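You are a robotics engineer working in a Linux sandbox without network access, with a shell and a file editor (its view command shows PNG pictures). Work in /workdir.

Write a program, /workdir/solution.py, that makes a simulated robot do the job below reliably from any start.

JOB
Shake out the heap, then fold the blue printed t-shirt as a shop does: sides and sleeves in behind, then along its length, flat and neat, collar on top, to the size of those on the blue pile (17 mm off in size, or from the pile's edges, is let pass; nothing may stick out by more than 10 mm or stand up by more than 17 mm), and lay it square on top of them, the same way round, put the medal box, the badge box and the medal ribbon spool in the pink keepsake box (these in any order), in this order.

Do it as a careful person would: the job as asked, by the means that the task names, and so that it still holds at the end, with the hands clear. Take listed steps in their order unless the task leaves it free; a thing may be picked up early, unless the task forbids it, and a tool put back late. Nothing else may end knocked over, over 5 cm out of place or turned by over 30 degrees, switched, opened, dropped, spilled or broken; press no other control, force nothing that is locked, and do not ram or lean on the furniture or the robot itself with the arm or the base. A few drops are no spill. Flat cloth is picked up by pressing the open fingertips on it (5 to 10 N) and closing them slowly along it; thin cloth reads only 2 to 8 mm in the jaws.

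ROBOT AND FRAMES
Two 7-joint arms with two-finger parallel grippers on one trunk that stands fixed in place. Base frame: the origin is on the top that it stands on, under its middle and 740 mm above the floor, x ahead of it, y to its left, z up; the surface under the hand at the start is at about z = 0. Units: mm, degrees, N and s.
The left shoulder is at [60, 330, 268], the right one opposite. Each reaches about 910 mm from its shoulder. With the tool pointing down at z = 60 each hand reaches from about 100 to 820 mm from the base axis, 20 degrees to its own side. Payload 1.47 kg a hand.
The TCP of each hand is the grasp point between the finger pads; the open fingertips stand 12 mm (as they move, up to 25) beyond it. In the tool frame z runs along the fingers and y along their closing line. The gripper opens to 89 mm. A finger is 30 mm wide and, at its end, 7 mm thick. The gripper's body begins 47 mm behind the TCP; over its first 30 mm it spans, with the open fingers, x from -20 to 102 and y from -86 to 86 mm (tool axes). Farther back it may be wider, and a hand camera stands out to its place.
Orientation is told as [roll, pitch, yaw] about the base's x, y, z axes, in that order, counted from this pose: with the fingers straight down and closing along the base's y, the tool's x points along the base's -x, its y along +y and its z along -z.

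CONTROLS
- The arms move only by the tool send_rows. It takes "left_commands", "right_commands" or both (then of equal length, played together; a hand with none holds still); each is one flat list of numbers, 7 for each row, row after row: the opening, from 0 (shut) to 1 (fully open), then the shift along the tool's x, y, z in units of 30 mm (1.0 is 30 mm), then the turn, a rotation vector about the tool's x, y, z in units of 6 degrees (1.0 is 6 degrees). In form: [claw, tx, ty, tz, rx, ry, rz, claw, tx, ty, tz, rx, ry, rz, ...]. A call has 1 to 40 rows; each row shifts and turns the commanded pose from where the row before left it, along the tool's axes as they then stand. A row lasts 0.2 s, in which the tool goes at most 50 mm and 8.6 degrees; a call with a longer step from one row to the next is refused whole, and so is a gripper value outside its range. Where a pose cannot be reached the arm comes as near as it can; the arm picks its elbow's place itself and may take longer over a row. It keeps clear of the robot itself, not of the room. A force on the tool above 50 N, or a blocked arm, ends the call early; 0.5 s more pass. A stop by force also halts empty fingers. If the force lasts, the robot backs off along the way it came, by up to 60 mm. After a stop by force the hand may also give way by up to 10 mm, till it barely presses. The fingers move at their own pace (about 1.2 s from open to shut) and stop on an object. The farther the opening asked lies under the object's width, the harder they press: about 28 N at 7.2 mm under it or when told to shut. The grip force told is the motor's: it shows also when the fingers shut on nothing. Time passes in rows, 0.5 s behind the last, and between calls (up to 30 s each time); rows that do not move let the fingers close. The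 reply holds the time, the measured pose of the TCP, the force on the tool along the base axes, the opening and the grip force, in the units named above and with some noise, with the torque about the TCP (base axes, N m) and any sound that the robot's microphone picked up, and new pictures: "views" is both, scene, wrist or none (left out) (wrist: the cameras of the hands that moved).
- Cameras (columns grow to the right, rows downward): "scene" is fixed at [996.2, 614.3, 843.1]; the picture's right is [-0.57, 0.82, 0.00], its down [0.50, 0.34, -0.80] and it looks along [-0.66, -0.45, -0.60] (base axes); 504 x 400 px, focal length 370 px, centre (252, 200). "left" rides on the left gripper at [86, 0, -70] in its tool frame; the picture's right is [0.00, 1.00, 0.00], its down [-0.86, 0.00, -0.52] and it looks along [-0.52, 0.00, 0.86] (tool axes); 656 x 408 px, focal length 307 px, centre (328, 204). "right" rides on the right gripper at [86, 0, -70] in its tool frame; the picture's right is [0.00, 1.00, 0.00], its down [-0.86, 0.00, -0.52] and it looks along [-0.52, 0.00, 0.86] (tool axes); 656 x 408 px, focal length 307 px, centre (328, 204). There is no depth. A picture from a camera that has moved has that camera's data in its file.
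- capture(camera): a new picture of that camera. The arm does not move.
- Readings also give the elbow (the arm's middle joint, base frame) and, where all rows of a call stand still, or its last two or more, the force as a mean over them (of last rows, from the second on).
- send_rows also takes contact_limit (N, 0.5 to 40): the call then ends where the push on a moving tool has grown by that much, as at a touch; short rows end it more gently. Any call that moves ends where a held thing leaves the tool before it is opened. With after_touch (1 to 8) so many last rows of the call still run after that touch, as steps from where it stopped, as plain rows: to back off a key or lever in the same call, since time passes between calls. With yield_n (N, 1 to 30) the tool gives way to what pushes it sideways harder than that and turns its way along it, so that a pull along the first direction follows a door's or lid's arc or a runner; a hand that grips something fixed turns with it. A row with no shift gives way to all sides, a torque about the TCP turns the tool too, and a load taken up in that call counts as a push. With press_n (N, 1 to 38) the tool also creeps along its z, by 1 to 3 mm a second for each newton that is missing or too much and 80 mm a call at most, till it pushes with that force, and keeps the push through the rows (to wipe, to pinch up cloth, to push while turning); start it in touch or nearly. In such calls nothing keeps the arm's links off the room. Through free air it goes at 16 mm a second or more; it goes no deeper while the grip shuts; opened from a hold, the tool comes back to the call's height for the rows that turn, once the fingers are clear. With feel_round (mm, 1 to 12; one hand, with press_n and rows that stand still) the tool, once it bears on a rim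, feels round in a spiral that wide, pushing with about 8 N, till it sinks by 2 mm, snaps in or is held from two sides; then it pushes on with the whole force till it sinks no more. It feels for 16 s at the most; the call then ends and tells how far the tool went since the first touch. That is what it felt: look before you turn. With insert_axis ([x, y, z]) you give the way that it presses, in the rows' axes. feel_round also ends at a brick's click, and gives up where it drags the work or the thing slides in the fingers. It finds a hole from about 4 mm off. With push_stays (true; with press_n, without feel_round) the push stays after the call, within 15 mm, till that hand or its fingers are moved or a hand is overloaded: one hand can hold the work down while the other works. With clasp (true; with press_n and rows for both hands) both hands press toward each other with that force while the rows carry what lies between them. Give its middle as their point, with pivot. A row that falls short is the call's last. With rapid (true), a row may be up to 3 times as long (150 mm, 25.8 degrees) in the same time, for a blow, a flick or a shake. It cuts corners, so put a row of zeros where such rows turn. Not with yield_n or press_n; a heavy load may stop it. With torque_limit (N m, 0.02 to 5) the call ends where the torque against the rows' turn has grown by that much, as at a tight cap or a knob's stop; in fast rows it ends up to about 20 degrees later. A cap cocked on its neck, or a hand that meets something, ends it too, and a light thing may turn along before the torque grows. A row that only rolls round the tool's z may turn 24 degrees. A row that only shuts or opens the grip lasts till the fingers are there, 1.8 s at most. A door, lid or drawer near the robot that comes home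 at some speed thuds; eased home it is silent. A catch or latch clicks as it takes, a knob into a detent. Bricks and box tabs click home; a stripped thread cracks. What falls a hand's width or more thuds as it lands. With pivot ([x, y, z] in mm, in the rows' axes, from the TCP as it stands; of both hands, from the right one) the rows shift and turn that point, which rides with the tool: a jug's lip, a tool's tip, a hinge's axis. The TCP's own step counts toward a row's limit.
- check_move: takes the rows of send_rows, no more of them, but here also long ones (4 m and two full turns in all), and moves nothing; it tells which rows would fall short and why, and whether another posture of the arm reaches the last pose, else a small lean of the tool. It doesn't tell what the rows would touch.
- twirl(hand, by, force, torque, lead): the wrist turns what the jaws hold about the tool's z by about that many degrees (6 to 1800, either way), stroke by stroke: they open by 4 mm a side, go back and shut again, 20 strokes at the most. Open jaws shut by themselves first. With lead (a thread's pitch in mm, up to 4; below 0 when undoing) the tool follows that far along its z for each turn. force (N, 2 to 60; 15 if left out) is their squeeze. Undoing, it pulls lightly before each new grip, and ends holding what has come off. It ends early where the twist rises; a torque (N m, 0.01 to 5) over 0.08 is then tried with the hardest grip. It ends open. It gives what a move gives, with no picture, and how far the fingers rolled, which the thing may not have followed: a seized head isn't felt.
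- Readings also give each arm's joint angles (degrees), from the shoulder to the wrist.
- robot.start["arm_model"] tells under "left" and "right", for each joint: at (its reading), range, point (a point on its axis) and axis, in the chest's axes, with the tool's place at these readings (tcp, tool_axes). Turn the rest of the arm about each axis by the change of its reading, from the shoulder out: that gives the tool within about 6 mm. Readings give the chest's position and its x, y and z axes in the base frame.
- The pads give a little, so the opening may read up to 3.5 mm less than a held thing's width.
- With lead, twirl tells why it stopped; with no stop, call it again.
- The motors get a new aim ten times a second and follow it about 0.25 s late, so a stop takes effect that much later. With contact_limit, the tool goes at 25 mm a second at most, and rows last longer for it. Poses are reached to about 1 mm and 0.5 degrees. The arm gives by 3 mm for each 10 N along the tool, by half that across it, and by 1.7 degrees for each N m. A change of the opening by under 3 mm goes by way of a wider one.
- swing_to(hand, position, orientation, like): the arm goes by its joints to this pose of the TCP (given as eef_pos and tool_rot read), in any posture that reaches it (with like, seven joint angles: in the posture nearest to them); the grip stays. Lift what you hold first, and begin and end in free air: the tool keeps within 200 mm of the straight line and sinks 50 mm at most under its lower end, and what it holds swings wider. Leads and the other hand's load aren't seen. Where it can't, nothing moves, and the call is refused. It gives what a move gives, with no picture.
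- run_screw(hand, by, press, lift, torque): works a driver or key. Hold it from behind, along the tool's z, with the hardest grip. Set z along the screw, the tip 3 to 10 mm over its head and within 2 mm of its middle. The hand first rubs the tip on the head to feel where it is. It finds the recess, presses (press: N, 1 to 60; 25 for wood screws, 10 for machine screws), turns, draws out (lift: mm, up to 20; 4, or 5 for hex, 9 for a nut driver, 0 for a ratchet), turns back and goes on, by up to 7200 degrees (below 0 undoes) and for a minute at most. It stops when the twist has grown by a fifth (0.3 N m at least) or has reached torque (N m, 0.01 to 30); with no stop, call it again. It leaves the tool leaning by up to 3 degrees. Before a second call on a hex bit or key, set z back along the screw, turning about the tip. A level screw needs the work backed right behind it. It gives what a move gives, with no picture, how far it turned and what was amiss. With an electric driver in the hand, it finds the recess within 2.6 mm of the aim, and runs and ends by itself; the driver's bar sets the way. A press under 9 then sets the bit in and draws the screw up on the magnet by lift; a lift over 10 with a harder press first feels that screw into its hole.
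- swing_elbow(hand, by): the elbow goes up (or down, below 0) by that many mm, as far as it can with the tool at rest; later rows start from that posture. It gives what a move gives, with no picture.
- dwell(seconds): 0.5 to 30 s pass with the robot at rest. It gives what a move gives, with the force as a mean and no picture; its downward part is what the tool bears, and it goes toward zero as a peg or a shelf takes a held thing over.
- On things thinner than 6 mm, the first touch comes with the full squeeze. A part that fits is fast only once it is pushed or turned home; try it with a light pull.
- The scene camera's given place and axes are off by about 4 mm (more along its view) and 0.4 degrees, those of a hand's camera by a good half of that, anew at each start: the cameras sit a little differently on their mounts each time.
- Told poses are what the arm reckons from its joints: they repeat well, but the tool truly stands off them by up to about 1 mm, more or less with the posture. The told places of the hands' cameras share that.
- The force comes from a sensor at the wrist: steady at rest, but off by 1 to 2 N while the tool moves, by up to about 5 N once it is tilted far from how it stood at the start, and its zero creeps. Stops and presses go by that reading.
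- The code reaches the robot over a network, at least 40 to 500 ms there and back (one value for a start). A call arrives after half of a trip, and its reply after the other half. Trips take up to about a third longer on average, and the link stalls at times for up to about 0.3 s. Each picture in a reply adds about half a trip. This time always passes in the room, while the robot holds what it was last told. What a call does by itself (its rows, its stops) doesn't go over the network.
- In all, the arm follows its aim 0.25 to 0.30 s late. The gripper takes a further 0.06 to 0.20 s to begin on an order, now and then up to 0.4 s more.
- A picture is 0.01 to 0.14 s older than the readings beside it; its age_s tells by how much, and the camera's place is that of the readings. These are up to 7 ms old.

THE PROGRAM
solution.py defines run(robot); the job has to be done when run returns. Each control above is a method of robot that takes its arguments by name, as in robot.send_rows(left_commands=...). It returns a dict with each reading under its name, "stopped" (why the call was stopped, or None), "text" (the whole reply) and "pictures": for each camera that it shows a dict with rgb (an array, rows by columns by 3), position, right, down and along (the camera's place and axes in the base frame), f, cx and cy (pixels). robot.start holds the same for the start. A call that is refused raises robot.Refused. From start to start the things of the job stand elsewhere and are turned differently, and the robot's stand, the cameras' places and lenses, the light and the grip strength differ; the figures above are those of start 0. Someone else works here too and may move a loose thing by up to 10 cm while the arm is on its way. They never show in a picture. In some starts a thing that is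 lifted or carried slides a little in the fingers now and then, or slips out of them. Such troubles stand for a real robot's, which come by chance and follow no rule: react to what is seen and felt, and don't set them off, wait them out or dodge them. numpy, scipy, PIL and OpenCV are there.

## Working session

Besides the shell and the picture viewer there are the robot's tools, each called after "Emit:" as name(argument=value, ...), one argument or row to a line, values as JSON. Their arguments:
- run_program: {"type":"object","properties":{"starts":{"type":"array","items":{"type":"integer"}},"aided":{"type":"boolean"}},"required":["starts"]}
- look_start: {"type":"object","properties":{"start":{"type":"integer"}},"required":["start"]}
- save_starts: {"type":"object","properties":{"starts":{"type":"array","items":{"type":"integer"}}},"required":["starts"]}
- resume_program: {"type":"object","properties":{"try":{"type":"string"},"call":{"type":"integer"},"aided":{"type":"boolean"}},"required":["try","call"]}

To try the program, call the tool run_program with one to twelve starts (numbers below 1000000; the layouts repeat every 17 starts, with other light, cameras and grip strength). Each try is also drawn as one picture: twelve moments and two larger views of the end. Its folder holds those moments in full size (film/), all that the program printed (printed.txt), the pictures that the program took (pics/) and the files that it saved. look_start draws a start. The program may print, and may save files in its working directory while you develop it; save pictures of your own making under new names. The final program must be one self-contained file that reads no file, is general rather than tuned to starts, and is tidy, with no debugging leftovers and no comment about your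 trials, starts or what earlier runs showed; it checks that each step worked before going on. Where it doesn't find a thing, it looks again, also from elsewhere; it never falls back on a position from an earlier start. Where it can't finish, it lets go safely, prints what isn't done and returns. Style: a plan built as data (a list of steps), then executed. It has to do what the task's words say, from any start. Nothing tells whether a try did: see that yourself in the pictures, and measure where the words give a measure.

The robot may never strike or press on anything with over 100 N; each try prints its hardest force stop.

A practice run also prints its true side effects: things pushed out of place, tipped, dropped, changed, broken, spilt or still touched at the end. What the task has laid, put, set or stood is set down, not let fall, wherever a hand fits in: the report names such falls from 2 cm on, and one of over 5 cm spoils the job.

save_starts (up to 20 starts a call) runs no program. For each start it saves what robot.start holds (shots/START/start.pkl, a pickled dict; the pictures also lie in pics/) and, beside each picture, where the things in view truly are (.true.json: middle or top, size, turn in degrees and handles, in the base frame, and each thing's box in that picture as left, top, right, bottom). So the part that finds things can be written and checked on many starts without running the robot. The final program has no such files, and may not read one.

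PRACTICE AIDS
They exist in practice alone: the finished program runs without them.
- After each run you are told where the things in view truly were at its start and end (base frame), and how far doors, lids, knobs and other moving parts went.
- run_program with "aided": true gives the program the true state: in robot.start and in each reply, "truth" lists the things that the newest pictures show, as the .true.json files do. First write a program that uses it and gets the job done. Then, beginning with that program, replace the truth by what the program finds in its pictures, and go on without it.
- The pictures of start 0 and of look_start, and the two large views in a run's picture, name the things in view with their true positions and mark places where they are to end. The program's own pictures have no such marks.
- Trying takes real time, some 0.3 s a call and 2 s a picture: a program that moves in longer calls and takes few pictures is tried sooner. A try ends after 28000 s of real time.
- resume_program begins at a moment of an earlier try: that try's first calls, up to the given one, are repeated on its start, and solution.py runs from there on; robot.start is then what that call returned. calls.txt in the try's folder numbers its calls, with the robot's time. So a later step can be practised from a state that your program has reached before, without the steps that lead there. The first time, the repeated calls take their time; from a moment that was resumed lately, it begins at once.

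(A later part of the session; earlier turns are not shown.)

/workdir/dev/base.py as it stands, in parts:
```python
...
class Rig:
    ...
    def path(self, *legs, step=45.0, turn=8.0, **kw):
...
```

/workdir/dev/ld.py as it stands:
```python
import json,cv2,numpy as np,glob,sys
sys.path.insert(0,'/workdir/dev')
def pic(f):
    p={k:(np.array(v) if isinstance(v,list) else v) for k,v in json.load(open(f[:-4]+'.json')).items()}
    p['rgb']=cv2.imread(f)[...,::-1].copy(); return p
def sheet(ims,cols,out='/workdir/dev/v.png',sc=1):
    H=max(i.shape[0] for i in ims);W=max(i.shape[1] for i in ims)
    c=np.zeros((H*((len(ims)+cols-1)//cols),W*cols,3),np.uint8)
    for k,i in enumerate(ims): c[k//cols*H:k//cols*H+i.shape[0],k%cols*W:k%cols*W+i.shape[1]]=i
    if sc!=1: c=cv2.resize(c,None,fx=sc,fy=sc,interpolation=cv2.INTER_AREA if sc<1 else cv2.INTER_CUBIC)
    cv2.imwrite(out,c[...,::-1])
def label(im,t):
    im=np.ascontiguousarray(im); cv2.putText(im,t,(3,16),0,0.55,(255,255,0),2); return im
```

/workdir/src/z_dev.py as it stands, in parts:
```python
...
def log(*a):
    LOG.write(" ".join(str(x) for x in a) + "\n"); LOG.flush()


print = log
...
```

```bash
cd /workdir && for s in 0 1 2 3; do echo "== $s"; grep -v "^  #" runs/010_start$s/log.txt | cut -c1-200; done; cat dev/tops.py
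```

```text
== 0
Wed Dec 23 13:56:23 2026
LOOK 1 call 24 area 25652 own [[480,64,1],[461,114,2],[485,208,1],[546,67,1]] neck [469,148,41] top 117.0 open 0.19
LIE [(210, 2), (204, -124), (203, 146)] [613,-10] down missing 218 beyond 0
PINCH hang_by_tip l [460,189] z2 spin -35 lean 0 own [-145,205]
LOOK 2 call 29 area 25132 own [[548,67,13],[446,193,2],[221,133,44],[517,36,1]] neck [300,119,2] top 76.0 open 0.28
PINCH hang_by_tip r [526,67] z2 spin -19 lean 0
LOOK 3 call 39 area 51572 own [[220,-143,29],[379,55,2],[224,316,3],[200,-132,1]] neck [209,115,2] top 42.0 open 0.36
LIE [(210, -143), (208, -53), (205, -142)] [42,257] down missing 203 beyond 0
PINCH hang_by_tip l [363,55] z2 spin 4 lean 0 own [-137,354]
LOOK 4 call 44 area 31900 own [[451,144,59],[259,115,52],[466,98,5],[626,85,15]] neck [527,194,1] top 87.0 open 0.31
PINCH hang_by_tip r [607,85] z2 spin 12 lean 0
LOOK 5 call 54 area 88076 own [[400,72,9],[269,280,2],[474,144,1],[227,-220,25]] neck [404,-98,14] top 28.0 open 0.6
LIE [(372, 41), (316, 65), (296, 49)] [387,-118] down missing 132 beyond 172
PINCH by_shoulders l [432,-16] z2 spin 47 lean 0 own [101,46] r [304,-153] z2 spin 62 lean 0 own [-86,29]
opening the shirt out: the fingers shut on nothing
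LOOK 6 call 60 area 85520 own [[417,57,9],[293,271,2],[491,123,1],[241,-220,27]] neck [413,-101,2] top 30.0 open 0.58
LIE [(377, 35), (337, 123), (320, 63)] [384,-135] down missing 139 beyond 131
PINCH by_edge l [269,264] z5 spin -36 lean 10 own [139,392] r [477,114] z2 spin -36 lean 0 own [221,149]
LOOK 7 call 70 area 124960 own [[454,319,2],[196,240,2],[226,-72,17],[650,78,9]] neck [446,-83,2] top 30.0 open 0.85
LIE [(352, 23), (314, 20), (294, 15)] [469,-124] up missing 130 beyond 60
PINCH hang_by_tip l [633,79] z2 spin 7 lean 0 own [232,119]
LOOK 8 call 75 area 33160 own [[433,35,5],[627,194,8],[543,63,3],[245,115,68]] neck [392,148,12] top 74.0 open 0.33
PINCH hang_by_tip r [613,202] z7 spin 26 lean 20
LOOK 9 call 85 area 83072 own [[302,-19,2],[222,-190,2],[481,-42,9],[237,265,20]] neck [364,189,2] top 42.0 open 0.56
LIE [(437, 140), (315, -73), (286, -163)] [368,200] up missing 161 beyond 0
PINCH by_shoulders l [217,244] z7 spin -36 lean 18 own [144,63] r [417,100] z2 spin -36 lean 0 own [-101,45]
LOOK 10 call 93 area 96208 own [[474,253,2],[582,-1,15],[340,-61,1],[188,260,6]] neck [299,66,18] top 38.0 open 0.65
LIE [(348, -158), (331, -74), (328, -65)] [302,362] down missing 149 beyond 156
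PINCH by_edge l [576,31] z2 spin 21 lean 0 own [-133,409] r [327,-62] z2 spin 21 lean 0 own [133,404]
Traceback (most recent call last):
  File "solution.py", line 1131, in run
    fn(SPY)
    ~~^^^^^
  File "solution.py", line 1189, in run
    job.open_out(); job.fold_sides(); job.fold_length(); job.stack()
    ~~~~~~~~~~~~^^
  File "solution.py", line 1000, in open_out
    raise Trouble("the shirt would not lie flat")
<run_path>.Trouble: the shirt would not lie flat

END t 294.2 wall 2393
== 1
Wed Dec 23 13:57:09 2026
LOOK 1 call 24 area 26268 own [[460,166,1],[479,116,2],[455,21,1],[394,162,1]] neck [471,81,39] top 116.0 open 0.19
LIE [(211, -177), (205, 55), (204, -33)] [329,236] down missing 218 beyond 0
PINCH hang_by_tip r [449,36] z2 spin 51 lean 0 own [-112,205]
LOOK 2 call 29 area 31472 own [[537,51,2],[380,80,2],[216,88,53],[492,133,1]] neck [310,101,1] top 81.0 open 0.26
PINCH hang_by_tip l [527,63] z2 spin 22 lean 0
LOOK 3 call 39 area 74976 own [[223,290,8],[402,137,26],[238,-140,3],[452,208,2]] neck [360,-32,2] top 48.0 open 0.5
LIE [(455, 45), (285, -14), (278, -103)] [363,-44] down missing 150 beyond 79
PINCH by_shoulders l [407,85] z2 spin 51 lean 0 own [122,60] r [277,-78] z2 spin 51 lean 0 own [-85,37]
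LOOK 4 call 47 area 72336 own [[478,-125,5],[236,-65,11],[210,80,25],[567,29,1]] neck [372,57,16] top 44.0 open 0.49
LIE [(271, -81), (246, 0), (240, 7)] [160,-101] down missing 211 beyond 0
PINCH by_edge l [226,71] z2 spin -4 lean 0 own [-159,91] r [551,47] z2 spin -4 lean 0 own [-87,409]
LOOK 5 call 57 area 101260 own [[486,-100,12],[505,195,2],[226,294,8],[245,-171,12]] neck [297,60,6] top 31.0 open 0.67
LIE [(530, -91), (416, -1), (325, 178)] [77,52] down missing 108 beyond 53
PINCH by_edge l [490,177] z2 spin 87 lean 0 own [-133,410] r [477,-77] z2 spin 87 lean 0 own [121,403]
LOOK 6 call 65 area 114068 own [[229,-58,15],[239,230,19],[450,269,5],[465,-48,1]] neck [617,116,2] top 32.0 open 0.75
LIE [(280, 88), (266, -57), (257, 31)] [625,84] down missing 154 beyond 2
PINCH by_edge l [286,231] z4 spin -89 lean 8 own [136,343] r [288,-35] z2 spin -89 lean 0 own [-130,332]
LOOK 7 call 75 area 106788 own [[288,-70,2],[308,221,2],[445,268,1],[506,-90,6]] neck [542,112,2] top 35.0 open 0.72
LIE [(309, 92), (287, 101), (286, 84)] [554,108] down missing 141 beyond 47
PINCH by_edge l [288,235] z4 spin -87 lean 8 own [139,260] r [302,-46] z2 spin -87 lean 0 own [-143,259]
LOOK 8 call 85 area 91576 own [[253,-55,12],[234,219,10],[363,268,1],[374,-75,1]] neck [479,114,2] top 31.0 open 0.61
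LIE [(435, 93), (300, 85), (251, 30)] [489,118] down missing 143 beyond 0
PINCH by_shoulders l [424,236] z2 spin -86 lean 0 own [122,57] r [439,-8] z2 spin -86 lean 0 own [-123,58]
Traceback (most recent call last):
  File "solution.py", line 1131, in run
    fn(SPY)
    ~~^^^^^
  File "solution.py", line 1189, in run
    job.open_out(); job.fold_sides(); job.fold_length(); job.stack()
    ~~~~~~~~~~~~^^
  File "solution.py", line 1000, in open_out
    raise Trouble("the shirt would not lie flat")
<run_path>.Trouble: the shirt would not lie flat

END t 266.1 wall 2196
== 2
Wed Dec 23 13:56:23 2026
badge box: a finger came down on something beside the badge box
LOOK 1 call 29 area 26464 own [[480,64,1],[461,114,2],[485,208,1],[546,67,1]] neck [469,148,41] top 117.0 open 0.19
LIE [(206, -124), (206, 146), (205, 0)] [257,363] down missing 229 beyond 0
PINCH hang_by_tip l [456,193] z2 spin -35 lean 0 own [28,260]
LOOK 2 call 34 area 29900 own [[576,52,6],[426,129,2],[232,109,45],[618,75,7]] neck [384,51,25] top 73.0 open 0.31
PINCH hang_by_tip r [600,84] z2 spin 0 lean 0
LOOK 3 call 44 area 97272 own [[482,-83,12],[491,198,3],[219,317,23],[207,-163,3]] neck [280,86,2] top 36.0 open 0.66
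LIE [(623, -93), (409, -4), (399, 176)] [64,87] up missing 98 beyond 0
PINCH hang_by_tip l [477,188] z2 spin 48 lean 0 own [-128,405]
LOOK 4 call 49 area 29200 own [[422,63,42],[248,84,47],[495,106,26],[520,77,1]] neck [548,75,13] top 68.0 open 0.32
PINCH hang_by_tip r [548,168] z3 spin 38 lean 2
LOOK 5 call 59 area 64540 own [[369,169,2],[147,247,2],[394,122,1],[362,-156,11]] neck [303,-119,2] top 34.0 open 0.46
LIE [(280, -18), (244, -26), (235, -177)] [131,-196] down missing 183 beyond 50
PINCH by_edge l [289,190] z2 spin 113 lean 0 own [28,416] r [354,36] z2 spin -67 lean 0 own [139,290]
LOOK 6 call 69 area 53972 own [[334,114,15],[409,190,18],[296,-66,36],[381,-101,11]] neck [365,-64,24] top 58.0 open 0.38
LIE [(278, -103), (239, -96), (233, -30)] [-10,136] down missing 187 beyond 52
PINCH by_edge l [390,183] z2 spin 76 lean 0 own [-136,379] r [322,-82] z2 spin 76 lean 0 own [137,373]
LOOK 7 call 79 area 38880 own [[287,79,21],[239,265,4],[311,-2,14],[255,-195,1]] neck [273,-154,29] top 42.0 open 0.31
LIE [(200, -7), (175, -24), (160, -33)] [97,-230] down missing 169 beyond 255
PINCH hang_by_tip r [317,-58] z2 spin 48 lean 0 own [194,200]
LOOK 8 call 84 area 14716 own [[355,112,1],[469,138,2],[312,135,1],[218,70,1]] neck [197,34,19] top 73.0 open 0.25
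PINCH hang_by_tip l [459,140] z2 spin 46 lean 0
LOOK 9 call 94 area 57996 own [[429,105,12],[217,248,9],[393,23,3],[321,-87,1]] neck [272,-120,7] top 54.0 open 0.41
LIE [(296, -126), (285, -37), (222, -117)] [7,222] down missing 173 beyond 66
PINCH by_edge l [415,88] z2 spin 55 lean 0 own [-133,408] r [275,-113] z2 spin 55 lean 0 own [112,414]
LOOK 10 call 104 area 108728 own [[223,275,16],[455,235,2],[496,-116,16],[298,-24,8]] neck [253,-80,19] top 38.0 open 0.72
LIE [(367, -7), (298, -28), (286, -18)] [283,-170] down missing 169 beyond 0
PINCH by_edge l [284,239] z4 spin -5 lean 6 own [-51,406] r [457,225] z2 spin -5 lean 0 own [123,414]
Traceback (most recent call last):
  File "solution.py", line 1131, in run
    fn(SPY)
    ~~^^^^^
  File "solution.py", line 1189, in run
    job.open_out(); job.fold_sides(); job.fold_length(); job.stack()
    ~~~~~~~~~~~~^^
  File "solution.py", line 1000, in open_out
    raise Trouble("the shirt would not lie flat")
<run_path>.Trouble: the shirt would not lie flat

END t 284.0 wall 2537
== 3
Wed Dec 23 13:56:24 2026
LOOK 1 call 24 area 26188 own [[480,64,1],[461,114,2],[485,208,1],[546,67,1]] neck [469,148,41] top 117.0 open 0.19
LIE [(214, 2), (205, -124), (204, 146)] [610,-6] down missing 217 beyond 0
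PINCH hang_by_tip l [457,197] z2 spin -36 lean 0 own [-145,208]
LOOK 2 call 29 area 37668 own [[577,63,7],[427,183,2],[234,127,47],[600,58,2]] neck [360,87,10] top 76.0 open 0.33
PINCH hang_by_tip r [588,75] z2 spin -25 lean 0
LOOK 3 call 39 area 95416 own [[481,-54,2],[497,216,2],[262,305,10],[209,-156,10]] neck [287,82,2] top 33.0 open 0.64
LIE [(577, -94), (400, -6), (354, 175)] [60,111] up missing 109 beyond 83
PINCH by_edge l [481,210] z2 spin 83 lean 0 own [-135,411] r [450,-59] z2 spin 83 lean 0 own [136,403]
LOOK 4 call 47 area 119468 own [[262,-18,9],[245,260,14],[492,323,1],[502,-61,14]] neck [589,94,2] top 27.0 open 0.8
LIE [(439, 85), (350, 100), (283, 107)] [586,99] down missing 126 beyond 17
PINCH by_shoulders l [549,203] z2 spin 84 lean 0 own [101,45] r [529,4] z2 spin 84 lean 0 own [-99,50]
LOOK 5 call 55 area 91600 own [[277,-192,2],[541,-190,11],[520,43,1],[238,-18,1]] neck [390,60,18] top 60.0 open 0.62
LIE [(358, 7), (350, 2), (313, -85)] [432,-325] down missing 171 beyond 18
PINCH by_edge l [515,70] z2 spin 10 lean 0 own [137,379] r [249,24] z2 spin 10 lean 0 own [-133,371]
LOOK 6 call 65 area 124204 own [[557,-3,4],[548,274,3],[259,258,1],[268,-85,2]] neck [187,140,2] top 32.0 open 0.83
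LIE [(680, -90), (427, 0), (399, 178)] [132,145] up missing 109 beyond 5
PINCH by_edge l [539,269] z2 spin 89 lean 0 own [-130,406] r [537,8] z2 spin 89 lean 0 own [131,407]
LOOK 7 call 73 area 116136 own [[234,-21,21],[229,252,13],[478,285,1],[442,-37,1]] neck [627,120,2] top 30.0 open 0.78
LIE [(280, 87), (271, -59), (256, -77)] [625,105] down missing 148 beyond 10
PINCH by_edge l [301,257] z3 spin -63 lean 4 own [136,331] r [439,-18] z2 spin -63 lean 0 own [-131,179]
LOOK 8 call 83 area 90476 own [[403,58,2],[309,293,2],[461,224,11],[236,-188,3]] neck [424,-22,2] top 22.0 open 0.61
LIE [(361, 57), (268, 79), (262, -3)] [425,-34] down missing 132 beyond 227
PINCH by_shoulders l [437,76] z2 spin 59 lean 0 own [99,49] r [333,-96] z2 spin 59 lean 0 own [-102,43]
Traceback (most recent call last):
  File "solution.py", line 1131, in run
    fn(SPY)
    ~~^^^^^
  File "solution.py", line 1189, in run
    job.open_out(); job.fold_sides(); job.fold_length(); job.stack()
    ~~~~~~~~~~~~^^
  File "solution.py", line 1000, in open_out
    raise Trouble("the shirt would not lie flat")
<run_path>.Trouble: the shirt would not lie flat

END t 249.1 wall 2225
import sys,glob; sys.path.insert(0,'/workdir/dev')
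from ld import *
cols=int(sys.argv[1]); sc=float(sys.argv[2]); ims=[]
for a in sys.argv[3:]:
    d,_,sel=a.partition(':'); d=d if d.startswith('/') else '/workdir/runs/'+d
    F=sorted(glob.glob(d+'/top*.png'))
    if sel: F=eval('F[%s]'%sel.replace('..',':')) if '..' in sel else [f for f in F if str(int(f[-6:-4])) in sel.split(',')]
    ims+=[cv2.imread(f)[...,::-1] for f in F]
    if not sel or '..' in sel: ims+=[ims[0]*0]*(-len(ims)%cols)
sheet(ims,cols,sc=sc)
```

```bash
cd /workdir && python3 dev/tops.py 7 0.8 010_start0 010_start1 010_start2 010_start3 && ls runs/010_start0
```

```text
calls.txt
film
film.png
log.txt
pics
printed.txt
solution.py
top01.png
top02.png
top03.png
top04.png
top05.png
top06.png
top07.png
top08.png
top09.png
top10.png
```

```bash
cd /workdir && python3 dev/tops.py 5 1.0 010_start0 010_start1 && python3 -c "
from PIL import Image; print(Image.open('dev/v.png').size)"
```

```text
(1650, 1220)
```

View /workdir/dev/v.png

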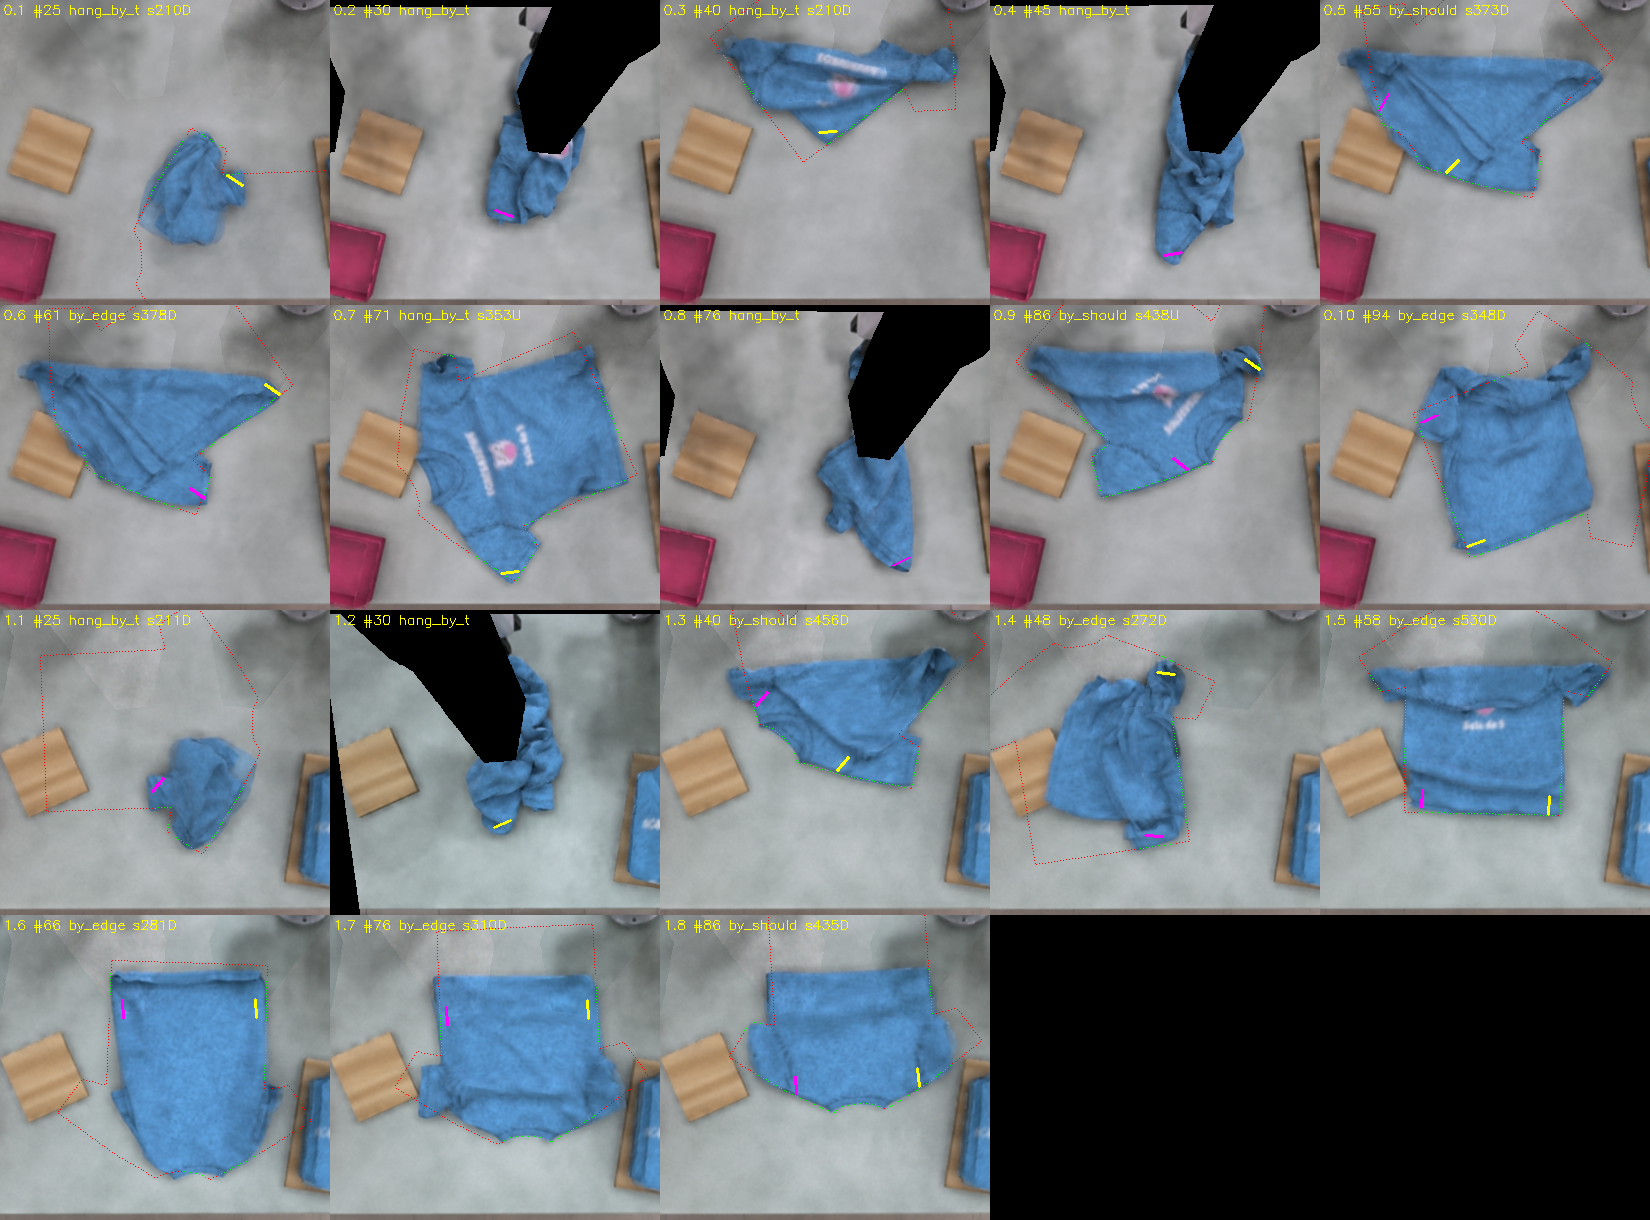

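```bash
cd /workdir && cat > dev/tops2.py <<'EOF'
import sys,glob,re; sys.path.insert(0,'/workdir/dev')
from ld import *
# only overhead looks (skip single-camera tail views and the first heap)
cols=int(sys.argv[1]); sc=float(sys.argv[2]); ims=[]
for d in sys.argv[3:]:
    d='/workdir/runs/'+d; L=[l for l in open(d+'/log.txt') if not l.startswith('  #')]
    ns=[int(a.split()[1]) for a,b in zip(L,L[1:]) if a.startswith('LOOK') and b.startswith('LIE')][1:]
    ims+=[cv2.imread(d+'/top%02d.png'%n)[...,::-1] for n in ns]; ims+=[ims[0]*0]*(-len(ims)%cols)
sheet(ims,cols,sc=sc)
EOF
python3 dev/tops2.py 6 0.9 010_start2 010_start3 010_start4 010_start5 010_start7
```

```text
(no output)
```

View /workdir/dev/v.png

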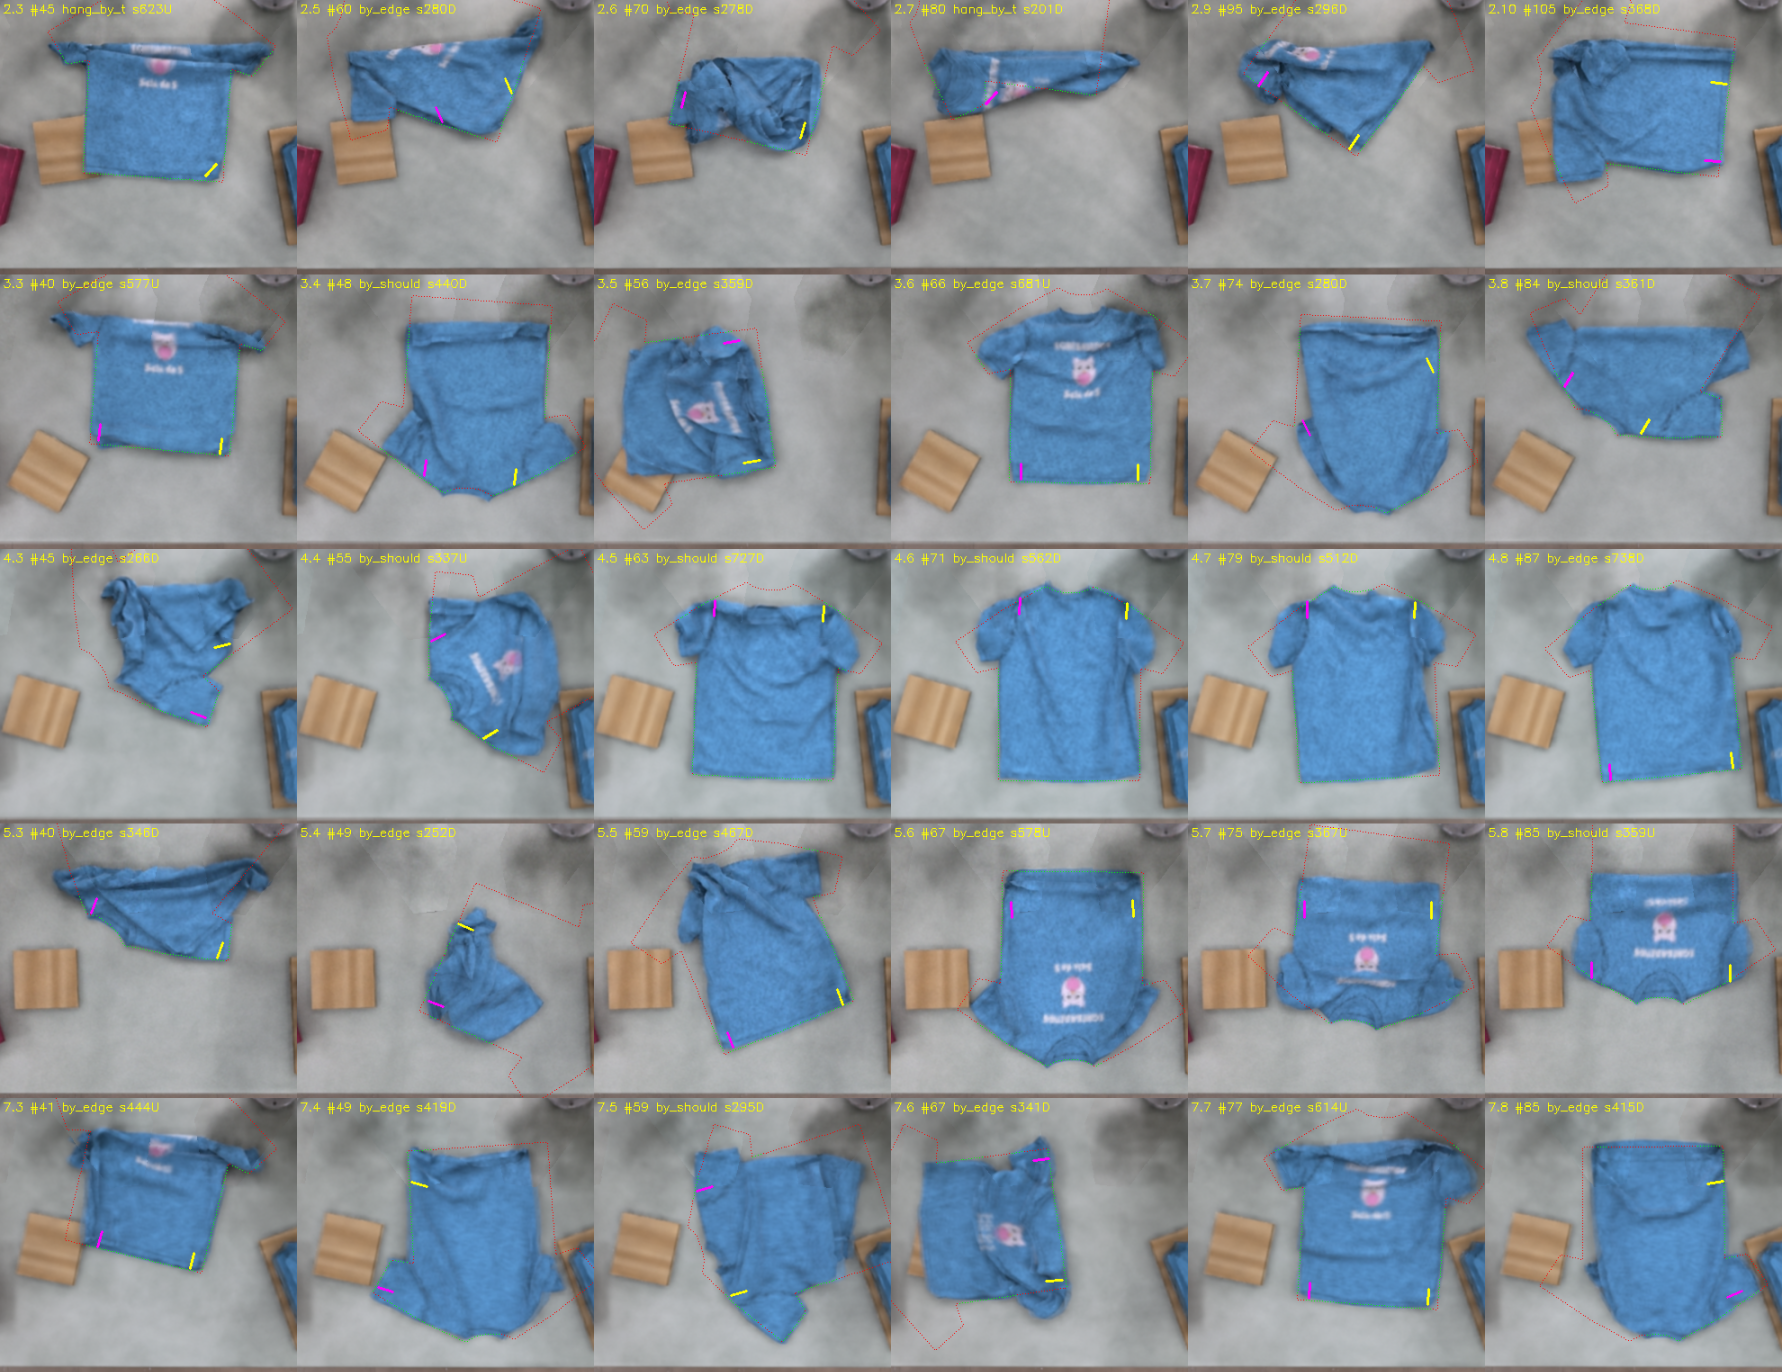

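```bash
cd /workdir && python3 dev/tops2.py 6 0.9 010_start8 010_start10 010_start12 010_start14; for s in 4 8 10 12 14 5 7; do echo "== $s"; grep -v "^  #" runs/010_start$s/log.txt | grep -v "^  \|Traceback\|Trouble\|^$" | sed 's/own \[\[.*neck//' | cut -c1-150 | grep -v "^LOOK" | tail -n +4; done
```

```text
== 4
PINCH hang_by_tip l [477,178] z2 spin 79 lean 0 own [-86,436]
PINCH hang_by_tip r [382,28] z2 spin -48 lean 0
LIE [(265, 36), (252, -15), (252, -104)] [362,-70] down missing 210 beyond 0
PINCH by_edge l [314,214] z2 spin 11 lean 0 own [129,257] r [468,160] z2 spin -19 lean 0 own [222,122]
LIE [(337, 28), (264, 158), (262, 19)] [430,40] up missing 188 beyond 0
PINCH by_shoulders l [511,149] z2 spin 28 lean 0 own [123,58] r [296,33] z2 spin 28 lean 0 own [-122,58]
LIE [(726, -92), (457, 177), (421, -92)] [177,112] down missing 94 beyond 0
PINCH by_shoulders l [243,229] z7 spin 87 lean 20 own [-120,61] r [231,-13] z2 spin 87 lean 0 own [122,59]
LIE [(561, -90), (386, 179), (323, 3)] [184,117] down missing 64 beyond 62
PINCH by_shoulders l [237,243] z8 spin 87 lean 26 own [-127,53] r [226,6] z2 spin 87 lean 0 own [111,42]
LIE [(511, -86), (402, -176), (391, -76)] [181,99] down missing 100 beyond 38
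PINCH by_shoulders l [235,223] z7 spin 90 lean 20 own [-121,61] r [234,-16] z2 spin 90 lean 0 own [118,47]
LIE [(737, -84), (466, 5), (411, -174)] [175,93] down missing 74 beyond 0
PINCH by_edge l [569,268] z2 spin -84 lean 0 own [-136,409] r [595,-3] z2 spin -84 lean 0 own [136,409]
END t 258.0 wall 1969
== 8
PINCH hang_by_tip l [536,42] z2 spin -74 lean 0 own [37,351]
PINCH hang_by_tip r [422,129] z2 spin 12 lean 0
LIE [(510, -84), (358, 4), (330, 98)] [40,128] up missing 129 beyond 72
PINCH by_edge l [420,307] z2 spin -84 lean 0 own [-139,397] r [449,33] z2 spin -84 lean 0 own [137,397]
LIE [(449, 85), (310, 1), (299, 93)] [608,100] up missing 139 beyond 0
PINCH by_edge l [311,255] z2 spin 86 lean 0 own [132,308] r [291,-11] z2 spin 86 lean 0 own [-135,308]
LIE [(412, 88), (391, 101), (313, 107)] [533,117] up missing 141 beyond 30
PINCH by_edge l [295,259] z5 spin 88 lean 10 own [135,242] r [287,-11] z2 spin 88 lean 0 own [-135,242]
opening the shirt out: stopped in row 7 (left hand): the held thing left the tool; the commanded pose is now the measured one
LIE [(236, -165), (228, 27), (221, 21)] [422,249] down missing 218 beyond 0
PINCH by_shoulders l [567,215] z2 spin 15 lean 0 own [-132,70] r [310,144] z2 spin 15 lean 0 own [135,73]
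LIE [(400, -42), (379, -132), (255, 169)] [102,-138] down missing 181 beyond 64
PINCH by_edge l [303,244] z3 spin -45 lean 2 own [-114,417] r [480,67] z2 spin -45 lean 0 own [136,409]
LIE [(357, -79), (351, -168), (278, 8)] [47,53] down missing 165 beyond 109
PINCH by_edge l [435,237] z2 spin -81 lean 0 own [-109,416] r [471,-3] z2 spin -81 lean 0 own [134,407]
END t 268.9 wall 2383
== 10
PINCH hang_by_tip r [508,14] z2 spin -32 lean 0
LIE [(240, -52), (239, -142), (230, -133)] [32,-81] down missing 200 beyond 0
PINCH by_edge l [298,239] z3 spin -50 lean 2 own [-91,406] r [443,66] z2 spin -50 lean 0 own [134,415]
LIE [(535, -86), (386, 1), (341, -85)] [66,32] down missing 111 beyond 127
PINCH by_edge l [448,193] z2 spin -88 lean 0 own [-136,391] r [457,-71] z2 spin -88 lean 0 own [128,384]
LIE [(345, 88), (300, 95), (272, -53)] [598,47] down missing 163 beyond 0
PINCH by_edge l [293,187] z2 spin 89 lean 0 own [134,308] r [288,-83] z2 spin 89 lean 0 own [-136,307]
LIE [(500, 121), (345, 112), (303, 105)] [521,214] down missing 118 beyond 19
PINCH by_shoulders l [448,270] z2 spin -96 lean 0 own [86,33] r [533,79] z2 spin -66 lean 0 own [-122,60]
LIE [(344, -11), (265, -101), (221, 78)] [317,-382] down missing 163 beyond 81
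PINCH by_edge l [261,40] z2 spin -10 lean 0 own [-137,403] r [529,-8] z2 spin -10 lean 0 own [135,409]
LIE [(561, -89), (408, -179), (347, 122)] [104,50] up missing 142 beyond 10
PINCH by_edge l [506,157] z2 spin -87 lean 0 own [-101,403] r [517,-55] z2 spin -87 lean 0 own [111,411]
END t 270.7 wall 2185
== 12
PINCH hang_by_tip r [553,66] z2 spin -14 lean 0
LIE [(546, -101), (403, -11), (326, 168)] [26,104] up missing 116 beyond 79
PINCH by_edge l [430,164] z2 spin 79 lean 0 own [-136,384] r [378,-101] z2 spin -86 lean 0 own [134,385]
LIE [(420, 88), (306, 95), (251, 88)] [595,96] down missing 153 beyond 0
PINCH by_shoulders l [547,193] z2 spin 89 lean 0 own [96,52] r [542,7] z2 spin 89 lean 0 own [-90,49]
LIE [(317, 178), (291, -146), (243, -151)] [432,118] up missing 176 beyond 0
PINCH by_shoulders l [330,74] z2 spin 1 lean 0 own [100,48] r [505,76] z2 spin 1 lean 0 own [-75,39]
LIE [(346, -14), (317, -103), (298, 43)] [322,-160] down missing 148 beyond 202
PINCH by_edge l [300,263] z3 spin -13 lean 4 own [-127,405] r [556,204] z7 spin -13 lean 20 own [135,411]
LIE [(500, 171), (403, -34), (379, 178)] [392,339] up missing 120 beyond 54
PINCH by_edge l [599,178] z2 spin 59 lean 0 own [-228,130] r [447,-75] z2 spin 59 lean 0 own [-114,402]
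LIE [(601, 156), (428, -58), (354, 149)] [451,290] down missing 105 beyond 2
PINCH by_edge l [597,80] z2 spin 42 lean 0 own [-217,135] r [369,-122] z2 spin -3 lean 0 own [-87,411]
END t 235.7 wall 2083
== 14
PINCH hang_by_tip r [449,37] z2 spin 50 lean 0 own [-114,203]
PINCH hang_by_tip l [491,158] z2 spin 31 lean 0
LIE [(389, -157), (389, -68), (272, -10)] [180,431] down missing 184 beyond 90
PINCH by_edge l [457,102] z2 spin 22 lean 0 own [-133,409] r [281,32] z2 spin 22 lean 0 own [57,407]
LIE [(324, -88), (323, 1), (274, 2)] [74,88] down missing 151 beyond 234
PINCH by_edge l [477,235] z2 spin 76 lean 0 own [-135,407] r [408,-37] z2 spin 76 lean 0 own [134,329]
LIE [(543, -11), (374, -162), (299, -178)] [260,-162] down missing 129 beyond 1
PINCH by_edge l [286,252] z4 spin -13 lean 6 own [-57,411] r [474,209] z2 spin -13 lean 0 own [136,407]
LIE [(280, 83), (257, 91), (243, 71)] [628,119] up missing 147 beyond 0
PINCH by_edge l [610,171] z2 spin 70 lean 0 own [49,24] r [548,5] z2 spin 70 lean 0 own [-123,67]
LIE [(329, -95), (311, -99), (255, 111)] [190,94] down missing 165 beyond 89
PINCH by_edge l [315,265] z2 spin -21 lean 0 own [-184,107] r [609,150] z7 spin -21 lean 22 own [-99,411]
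LIE [(334, 179), (288, 35), (235, -176)] [313,323] up missing 145 beyond 74
PINCH by_edge l [451,-26] z2 spin 20 lean 0 own [-138,350] r [285,-87] z2 spin 20 lean 0 own [27,410]
END t 258.0 wall 2160
== 5
PINCH hang_by_tip l [609,115] z2 spin 35 lean 0
LIE [(345, 49), (309, -100), (305, -10)] [333,-47] down missing 150 beyond 234
PINCH by_edge l [381,207] z2 spin 70 lean 0 own [225,128] r [282,-72] z2 spin 70 lean 0 own [-52,23]
opening the shirt out: stopped in row 9 (right hand): the held thing left the tool; the commanded pose is now the measured one
LIE [(252, 156), (252, -114), (230, 98)] [546,447] down missing 209 beyond 0
PINCH by_edge l [329,94] z2 spin -22 lean 0 own [57,410] r [500,27] z2 spin -22 lean 0 own [-126,403]
LIE [(467, -67), (408, 22), (364, -159)] [155,-10] down missing 139 beyond 0
PINCH by_edge l [485,266] z2 spin -69 lean 0 own [-130,410] r [580,21] z2 spin -69 lean 0 own [132,405]
LIE [(577, 89), (432, 82), (326, 89)] [636,119] up missing 72 beyond 0
PINCH by_edge l [288,257] z5 spin -89 lean 12 own [135,349] r [291,-13] z2 spin -89 lean 0 own [-135,344]
LIE [(366, 82), (337, 90), (293, 165)] [549,88] up missing 140 beyond 80
PINCH by_edge l [292,259] z5 spin 90 lean 12 own [135,278] r [290,-21] z2 spin 90 lean 0 own [-143,241]
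LIE [(359, 89), (266, 97), (249, 78)] [498,109] up missing 150 beyond 0
PINCH by_shoulders l [432,264] z2 spin 89 lean 0 own [153,68] r [425,-44] z2 spin 89 lean 0 own [-155,70]
END t 250.0 wall 2082
== 7
PINCH hang_by_tip r [517,62] z2 spin -31 lean 0
LIE [(444, -103), (427, -13), (336, -103)] [33,116] up missing 149 beyond 66
PINCH by_edge l [462,145] z2 spin 76 lean 0 own [-129,409] r [412,-59] z2 spin 76 lean 0 own [81,409]
LIE [(418, 93), (346, 96), (269, -114)] [636,148] down missing 135 beyond 0
PINCH by_edge l [290,-9] z2 spin -18 lean 0 own [-134,355] r [524,-84] z2 spin -18 lean 0 own [-224,127]
LIE [(294, 17), (256, 9), (227, -125)] [436,-54] down missing 172 beyond 39
PINCH by_shoulders l [533,41] z2 spin 18 lean 0 own [122,61] r [301,-35] z2 spin 18 lean 0 own [-123,58]
LIE [(340, 7), (278, 99), (258, 97)] [426,-337] down missing 142 beyond 159
PINCH by_edge l [505,82] z2 spin 6 lean 0 own [137,404] r [235,53] z2 spin 6 lean 0 own [-135,413]
LIE [(614, -94), (409, 176), (373, -4)] [129,149] up missing 106 beyond 0
PINCH by_edge l [541,253] z2 spin 87 lean 0 own [-134,403] r [527,-11] z2 spin 87 lean 0 own [130,408]
LIE [(414, 90), (354, -61), (321, 96)] [637,95] down missing 123 beyond 0
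PINCH by_edge l [287,231] z3 spin 10 lean 4 own [138,350] r [535,274] z7 spin 25 lean 20 own [180,101]
END t 231.8 wall 2211
```

View /workdir/dev/v.png

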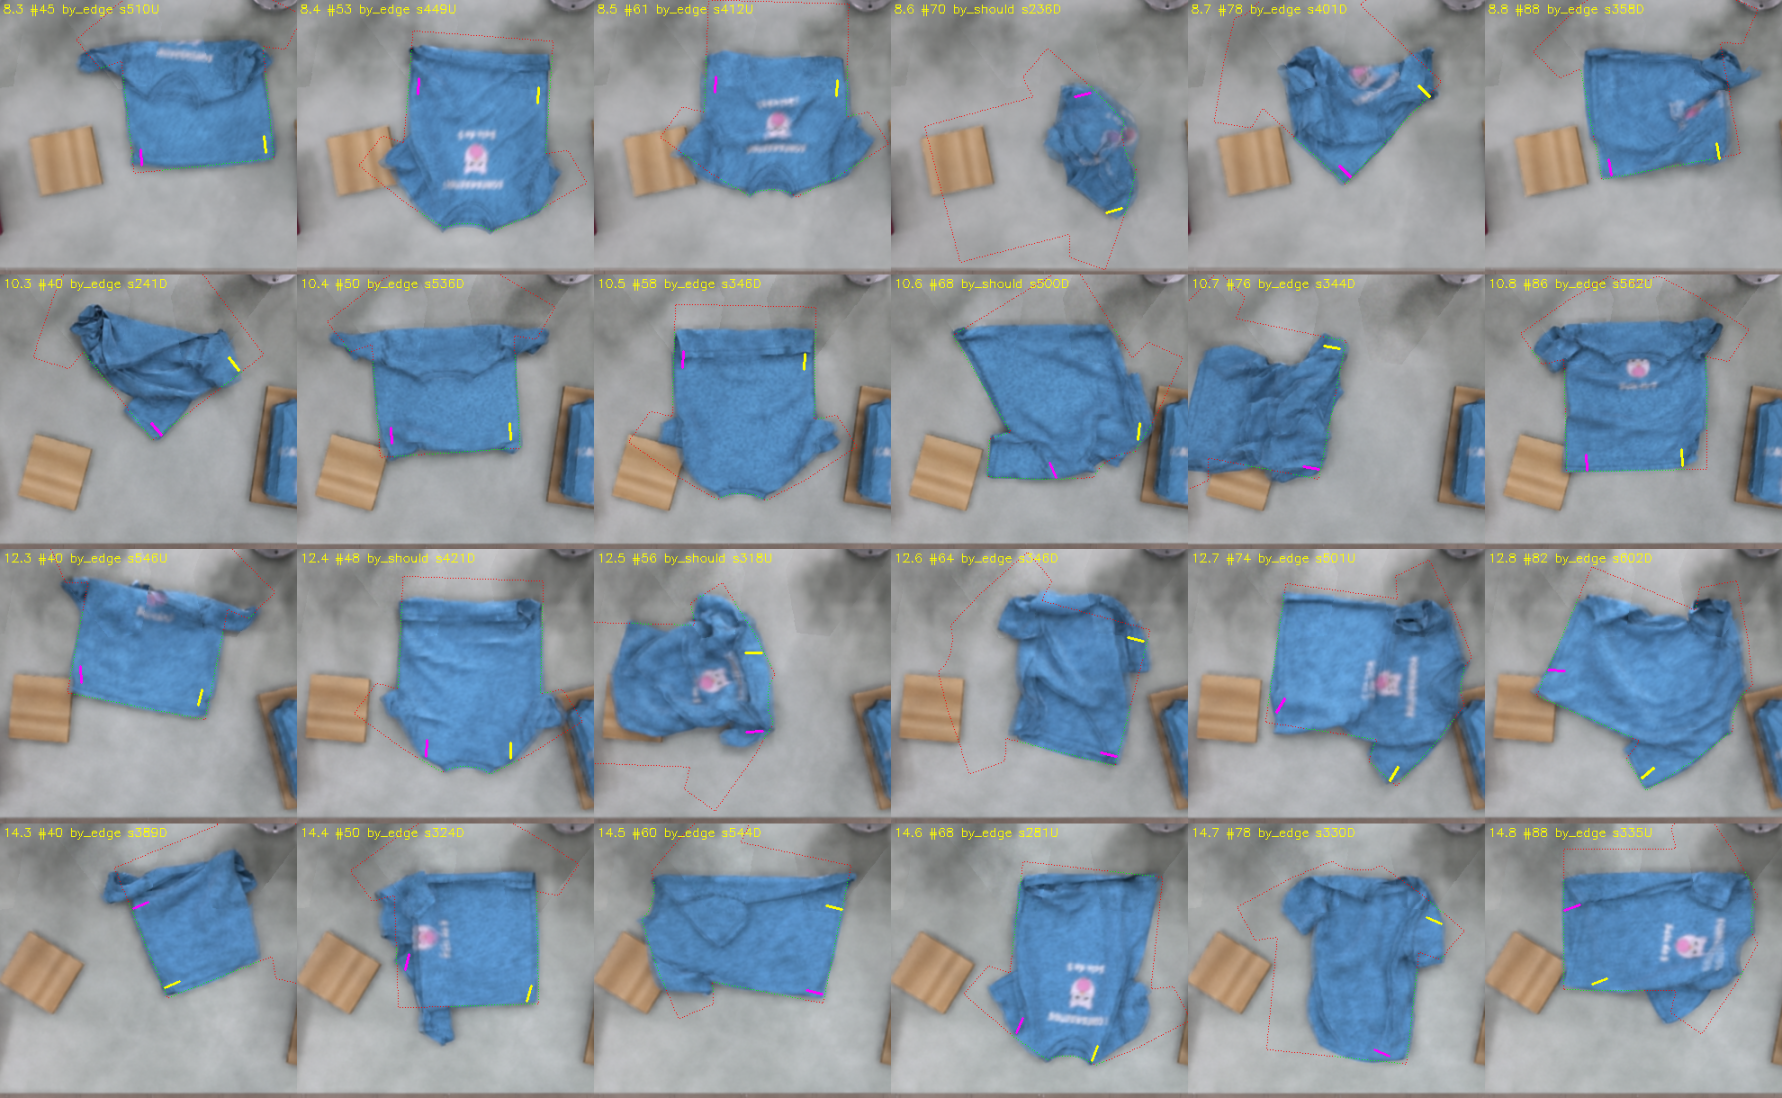

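```bash
cd /workdir && cat dev/ld.py; grep "^LOOK" runs/010_start4/log.txt | cut -c1-170; grep "^LOOK" runs/010_start3/log.txt | cut -c1-170; ls runs/010_start4/pics | grep png | tr '\n' ' '; ls runs/010_start4/film; ls runs/010_start4/pics | tail -4; python3 - <<'EOF'
import json,glob
f=sorted(glob.glob('/workdir/shots/4/pics/*scene*.true.json'))[0]
d=json.load(open(f))
d=d if isinstance(d,list) else d.get('things',d)
for t in d:
    if 't-shirt' in t['name']: print(t)
EOF
```

```text
import json,cv2,numpy as np,glob,sys
sys.path.insert(0,'/workdir/dev')
def pic(f):
    p={k:(np.array(v) if isinstance(v,list) else v) for k,v in json.load(open(f[:-4]+'.json')).items()}
    p['rgb']=cv2.imread(f)[...,::-1].copy(); return p
def sheet(ims,cols,out='/workdir/dev/v.png',sc=1):
    H=max(i.shape[0] for i in ims);W=max(i.shape[1] for i in ims)
    c=np.zeros((H*((len(ims)+cols-1)//cols),W*cols,3),np.uint8)
    for k,i in enumerate(ims): c[k//cols*H:k//cols*H+i.shape[0],k%cols*W:k%cols*W+i.shape[1]]=i
    if sc!=1: c=cv2.resize(c,None,fx=sc,fy=sc,interpolation=cv2.INTER_AREA if sc<1 else cv2.INTER_CUBIC)
    cv2.imwrite(out,c[...,::-1])
def label(im,t):
    im=np.ascontiguousarray(im); cv2.putText(im,t,(3,16),0,0.55,(255,255,0),2); return im
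LOOK 1 call 29 area 26824 own [[555,110,2],[482,93,1],[429,202,1],[531,32,1]] neck [383,126,2] top 113.0 open 0.2
LOOK 2 call 34 area 21408 own [[342,129,57],[264,108,27],[415,110,1],[365,37,1]] neck [315,167,2] top 78.0 open 0.24
LOOK 3 call 44 area 69932 own [[334,153,6],[282,224,16],[488,171,1],[194,-12,12]] neck [363,27,14] top 48.0 open 0.46
LOOK 4 call 54 area 81416 own [[513,253,9],[311,279,3],[239,17,13],[544,252,9]] neck [428,53,2] top 49.0 open 0.53
LOOK 5 call 62 area 128420 own [[605,252,9],[595,-50,3],[278,-90,1],[325,280,1]] neck [273,112,13] top 46.0 open 0.84
LOOK 6 call 70 area 136264 own [[599,274,2],[606,-24,2],[284,-56,1],[321,290,3]] neck [201,111,2] top 36.0 open 0.89
LOOK 7 call 78 area 129456 own [[577,271,2],[612,-13,2],[298,-47,1],[310,282,5]] neck [202,100,2] top 39.0 open 0.85
LOOK 8 call 86 area 132744 own [[585,279,2],[614,-15,4],[303,-56,1],[317,290,1]] neck [195,106,2] top 30.0 open 0.87
LOOK 1 call 24 area 26188 own [[480,64,1],[461,114,2],[485,208,1],[546,67,1]] neck [469,148,41] top 117.0 open 0.19
LOOK 2 call 29 area 37668 own [[577,63,7],[427,183,2],[234,127,47],[600,58,2]] neck [360,87,10] top 76.0 open 0.33
LOOK 3 call 39 area 95416 own [[481,-54,2],[497,216,2],[262,305,10],[209,-156,10]] neck [287,82,2] top 33.0 open 0.64
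LOOK 4 call 47 area 119468 own [[262,-18,9],[245,260,14],[492,323,1],[502,-61,14]] neck [589,94,2] top 27.0 open 0.8
LOOK 5 call 55 area 91600 own [[277,-192,2],[541,-190,11],[520,43,1],[238,-18,1]] neck [390,60,18] top 60.0 open 0.62
LOOK 6 call 65 area 124204 own [[557,-3,4],[548,274,3],[259,258,1],[268,-85,2]] neck [187,140,2] top 32.0 open 0.83
LOOK 7 call 73 area 116136 own [[234,-21,21],[229,252,13],[478,285,1],[442,-37,1]] neck [627,120,2] top 30.0 open 0.78
LOOK 8 call 83 area 90476 own [[403,58,2],[309,293,2],[461,224,11],[236,-188,3]] neck [424,-22,2] top 22.0 open 0.61
000_left.png 000_right.png 000_scene.png 001_left.png 001_right.png 002_right.png 011_right.png 012_right.png 021_right.png 022_right.png 028_right.png 029_right.png 038_right.png 039_right.png 041_left.png 041_right.png 048_left.png 048_right.png 062_left.png 062_right.png 075_left.png 075_right.png 086_left.png 086_right.png 096_left.png 096_right.png 106_left.png 106_right.png 115_left.png 115_right.png 00_0s.png
01_18s.png
02_35s.png
03_52s.png
04_68s.png
05_89s.png
06_102s.png
07_126s.png
08_153s.png
09_185s.png
10_224s.png
11_258s.png
115_left.json
115_left.png
115_right.json
115_right.png
{'name': 'blue printed t-shirt', 'centre': [475.0, 102.0, 33.0], 'corners': [[578.0, 56.0, 2.0], [486.0, 206.0, 7.0], [362.0, 127.0, 4.0], [447.0, 20.0, 11.0]], 'top_z': 113.0, 'own_corners': [[555.0, 110.0, 2.0], [482.0, 93.0, 1.0], [429.0, 202.0, 1.0], [531.0, 32.0, 1.0]], 'lies_open': 0.2, 'neck': [383.0, 126.0, 2.0], 'box': [241, 235, 315, 306]}
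{'name': 'folded blue t-shirt', 'centre': [537.0, 420.0, 39.0], 'size': [189.0, 229.0, 21.0], 'yaw': 97.0, 'tilt': 0, 'foot_top_z': [29.0, 50.0], 'box': [361, 256, 460, 332]}
{'name': 'folded blue t-shirt', 'centre': [535.0, 417.0, 18.0], 'size': [189.0, 229.0, 21.0], 'yaw': 95.0, 'tilt': 0, 'foot_top_z': [8.0, 29.0], 'box': [359, 266, 455, 336]}
```

```bash
cd /workdir && python3 - <<'EOF'
import sys; sys.path.insert(0,'dev')
from ld import *
R='runs/010_start4/pics/'
ims=[cv2.imread(R+f)[...,::-1][:, 60:600] for f in ('096_left.png','096_right.png','115_left.png','115_right.png')]
sheet(ims,2,sc=1.6)
EOF
```

```text
(no output)
```

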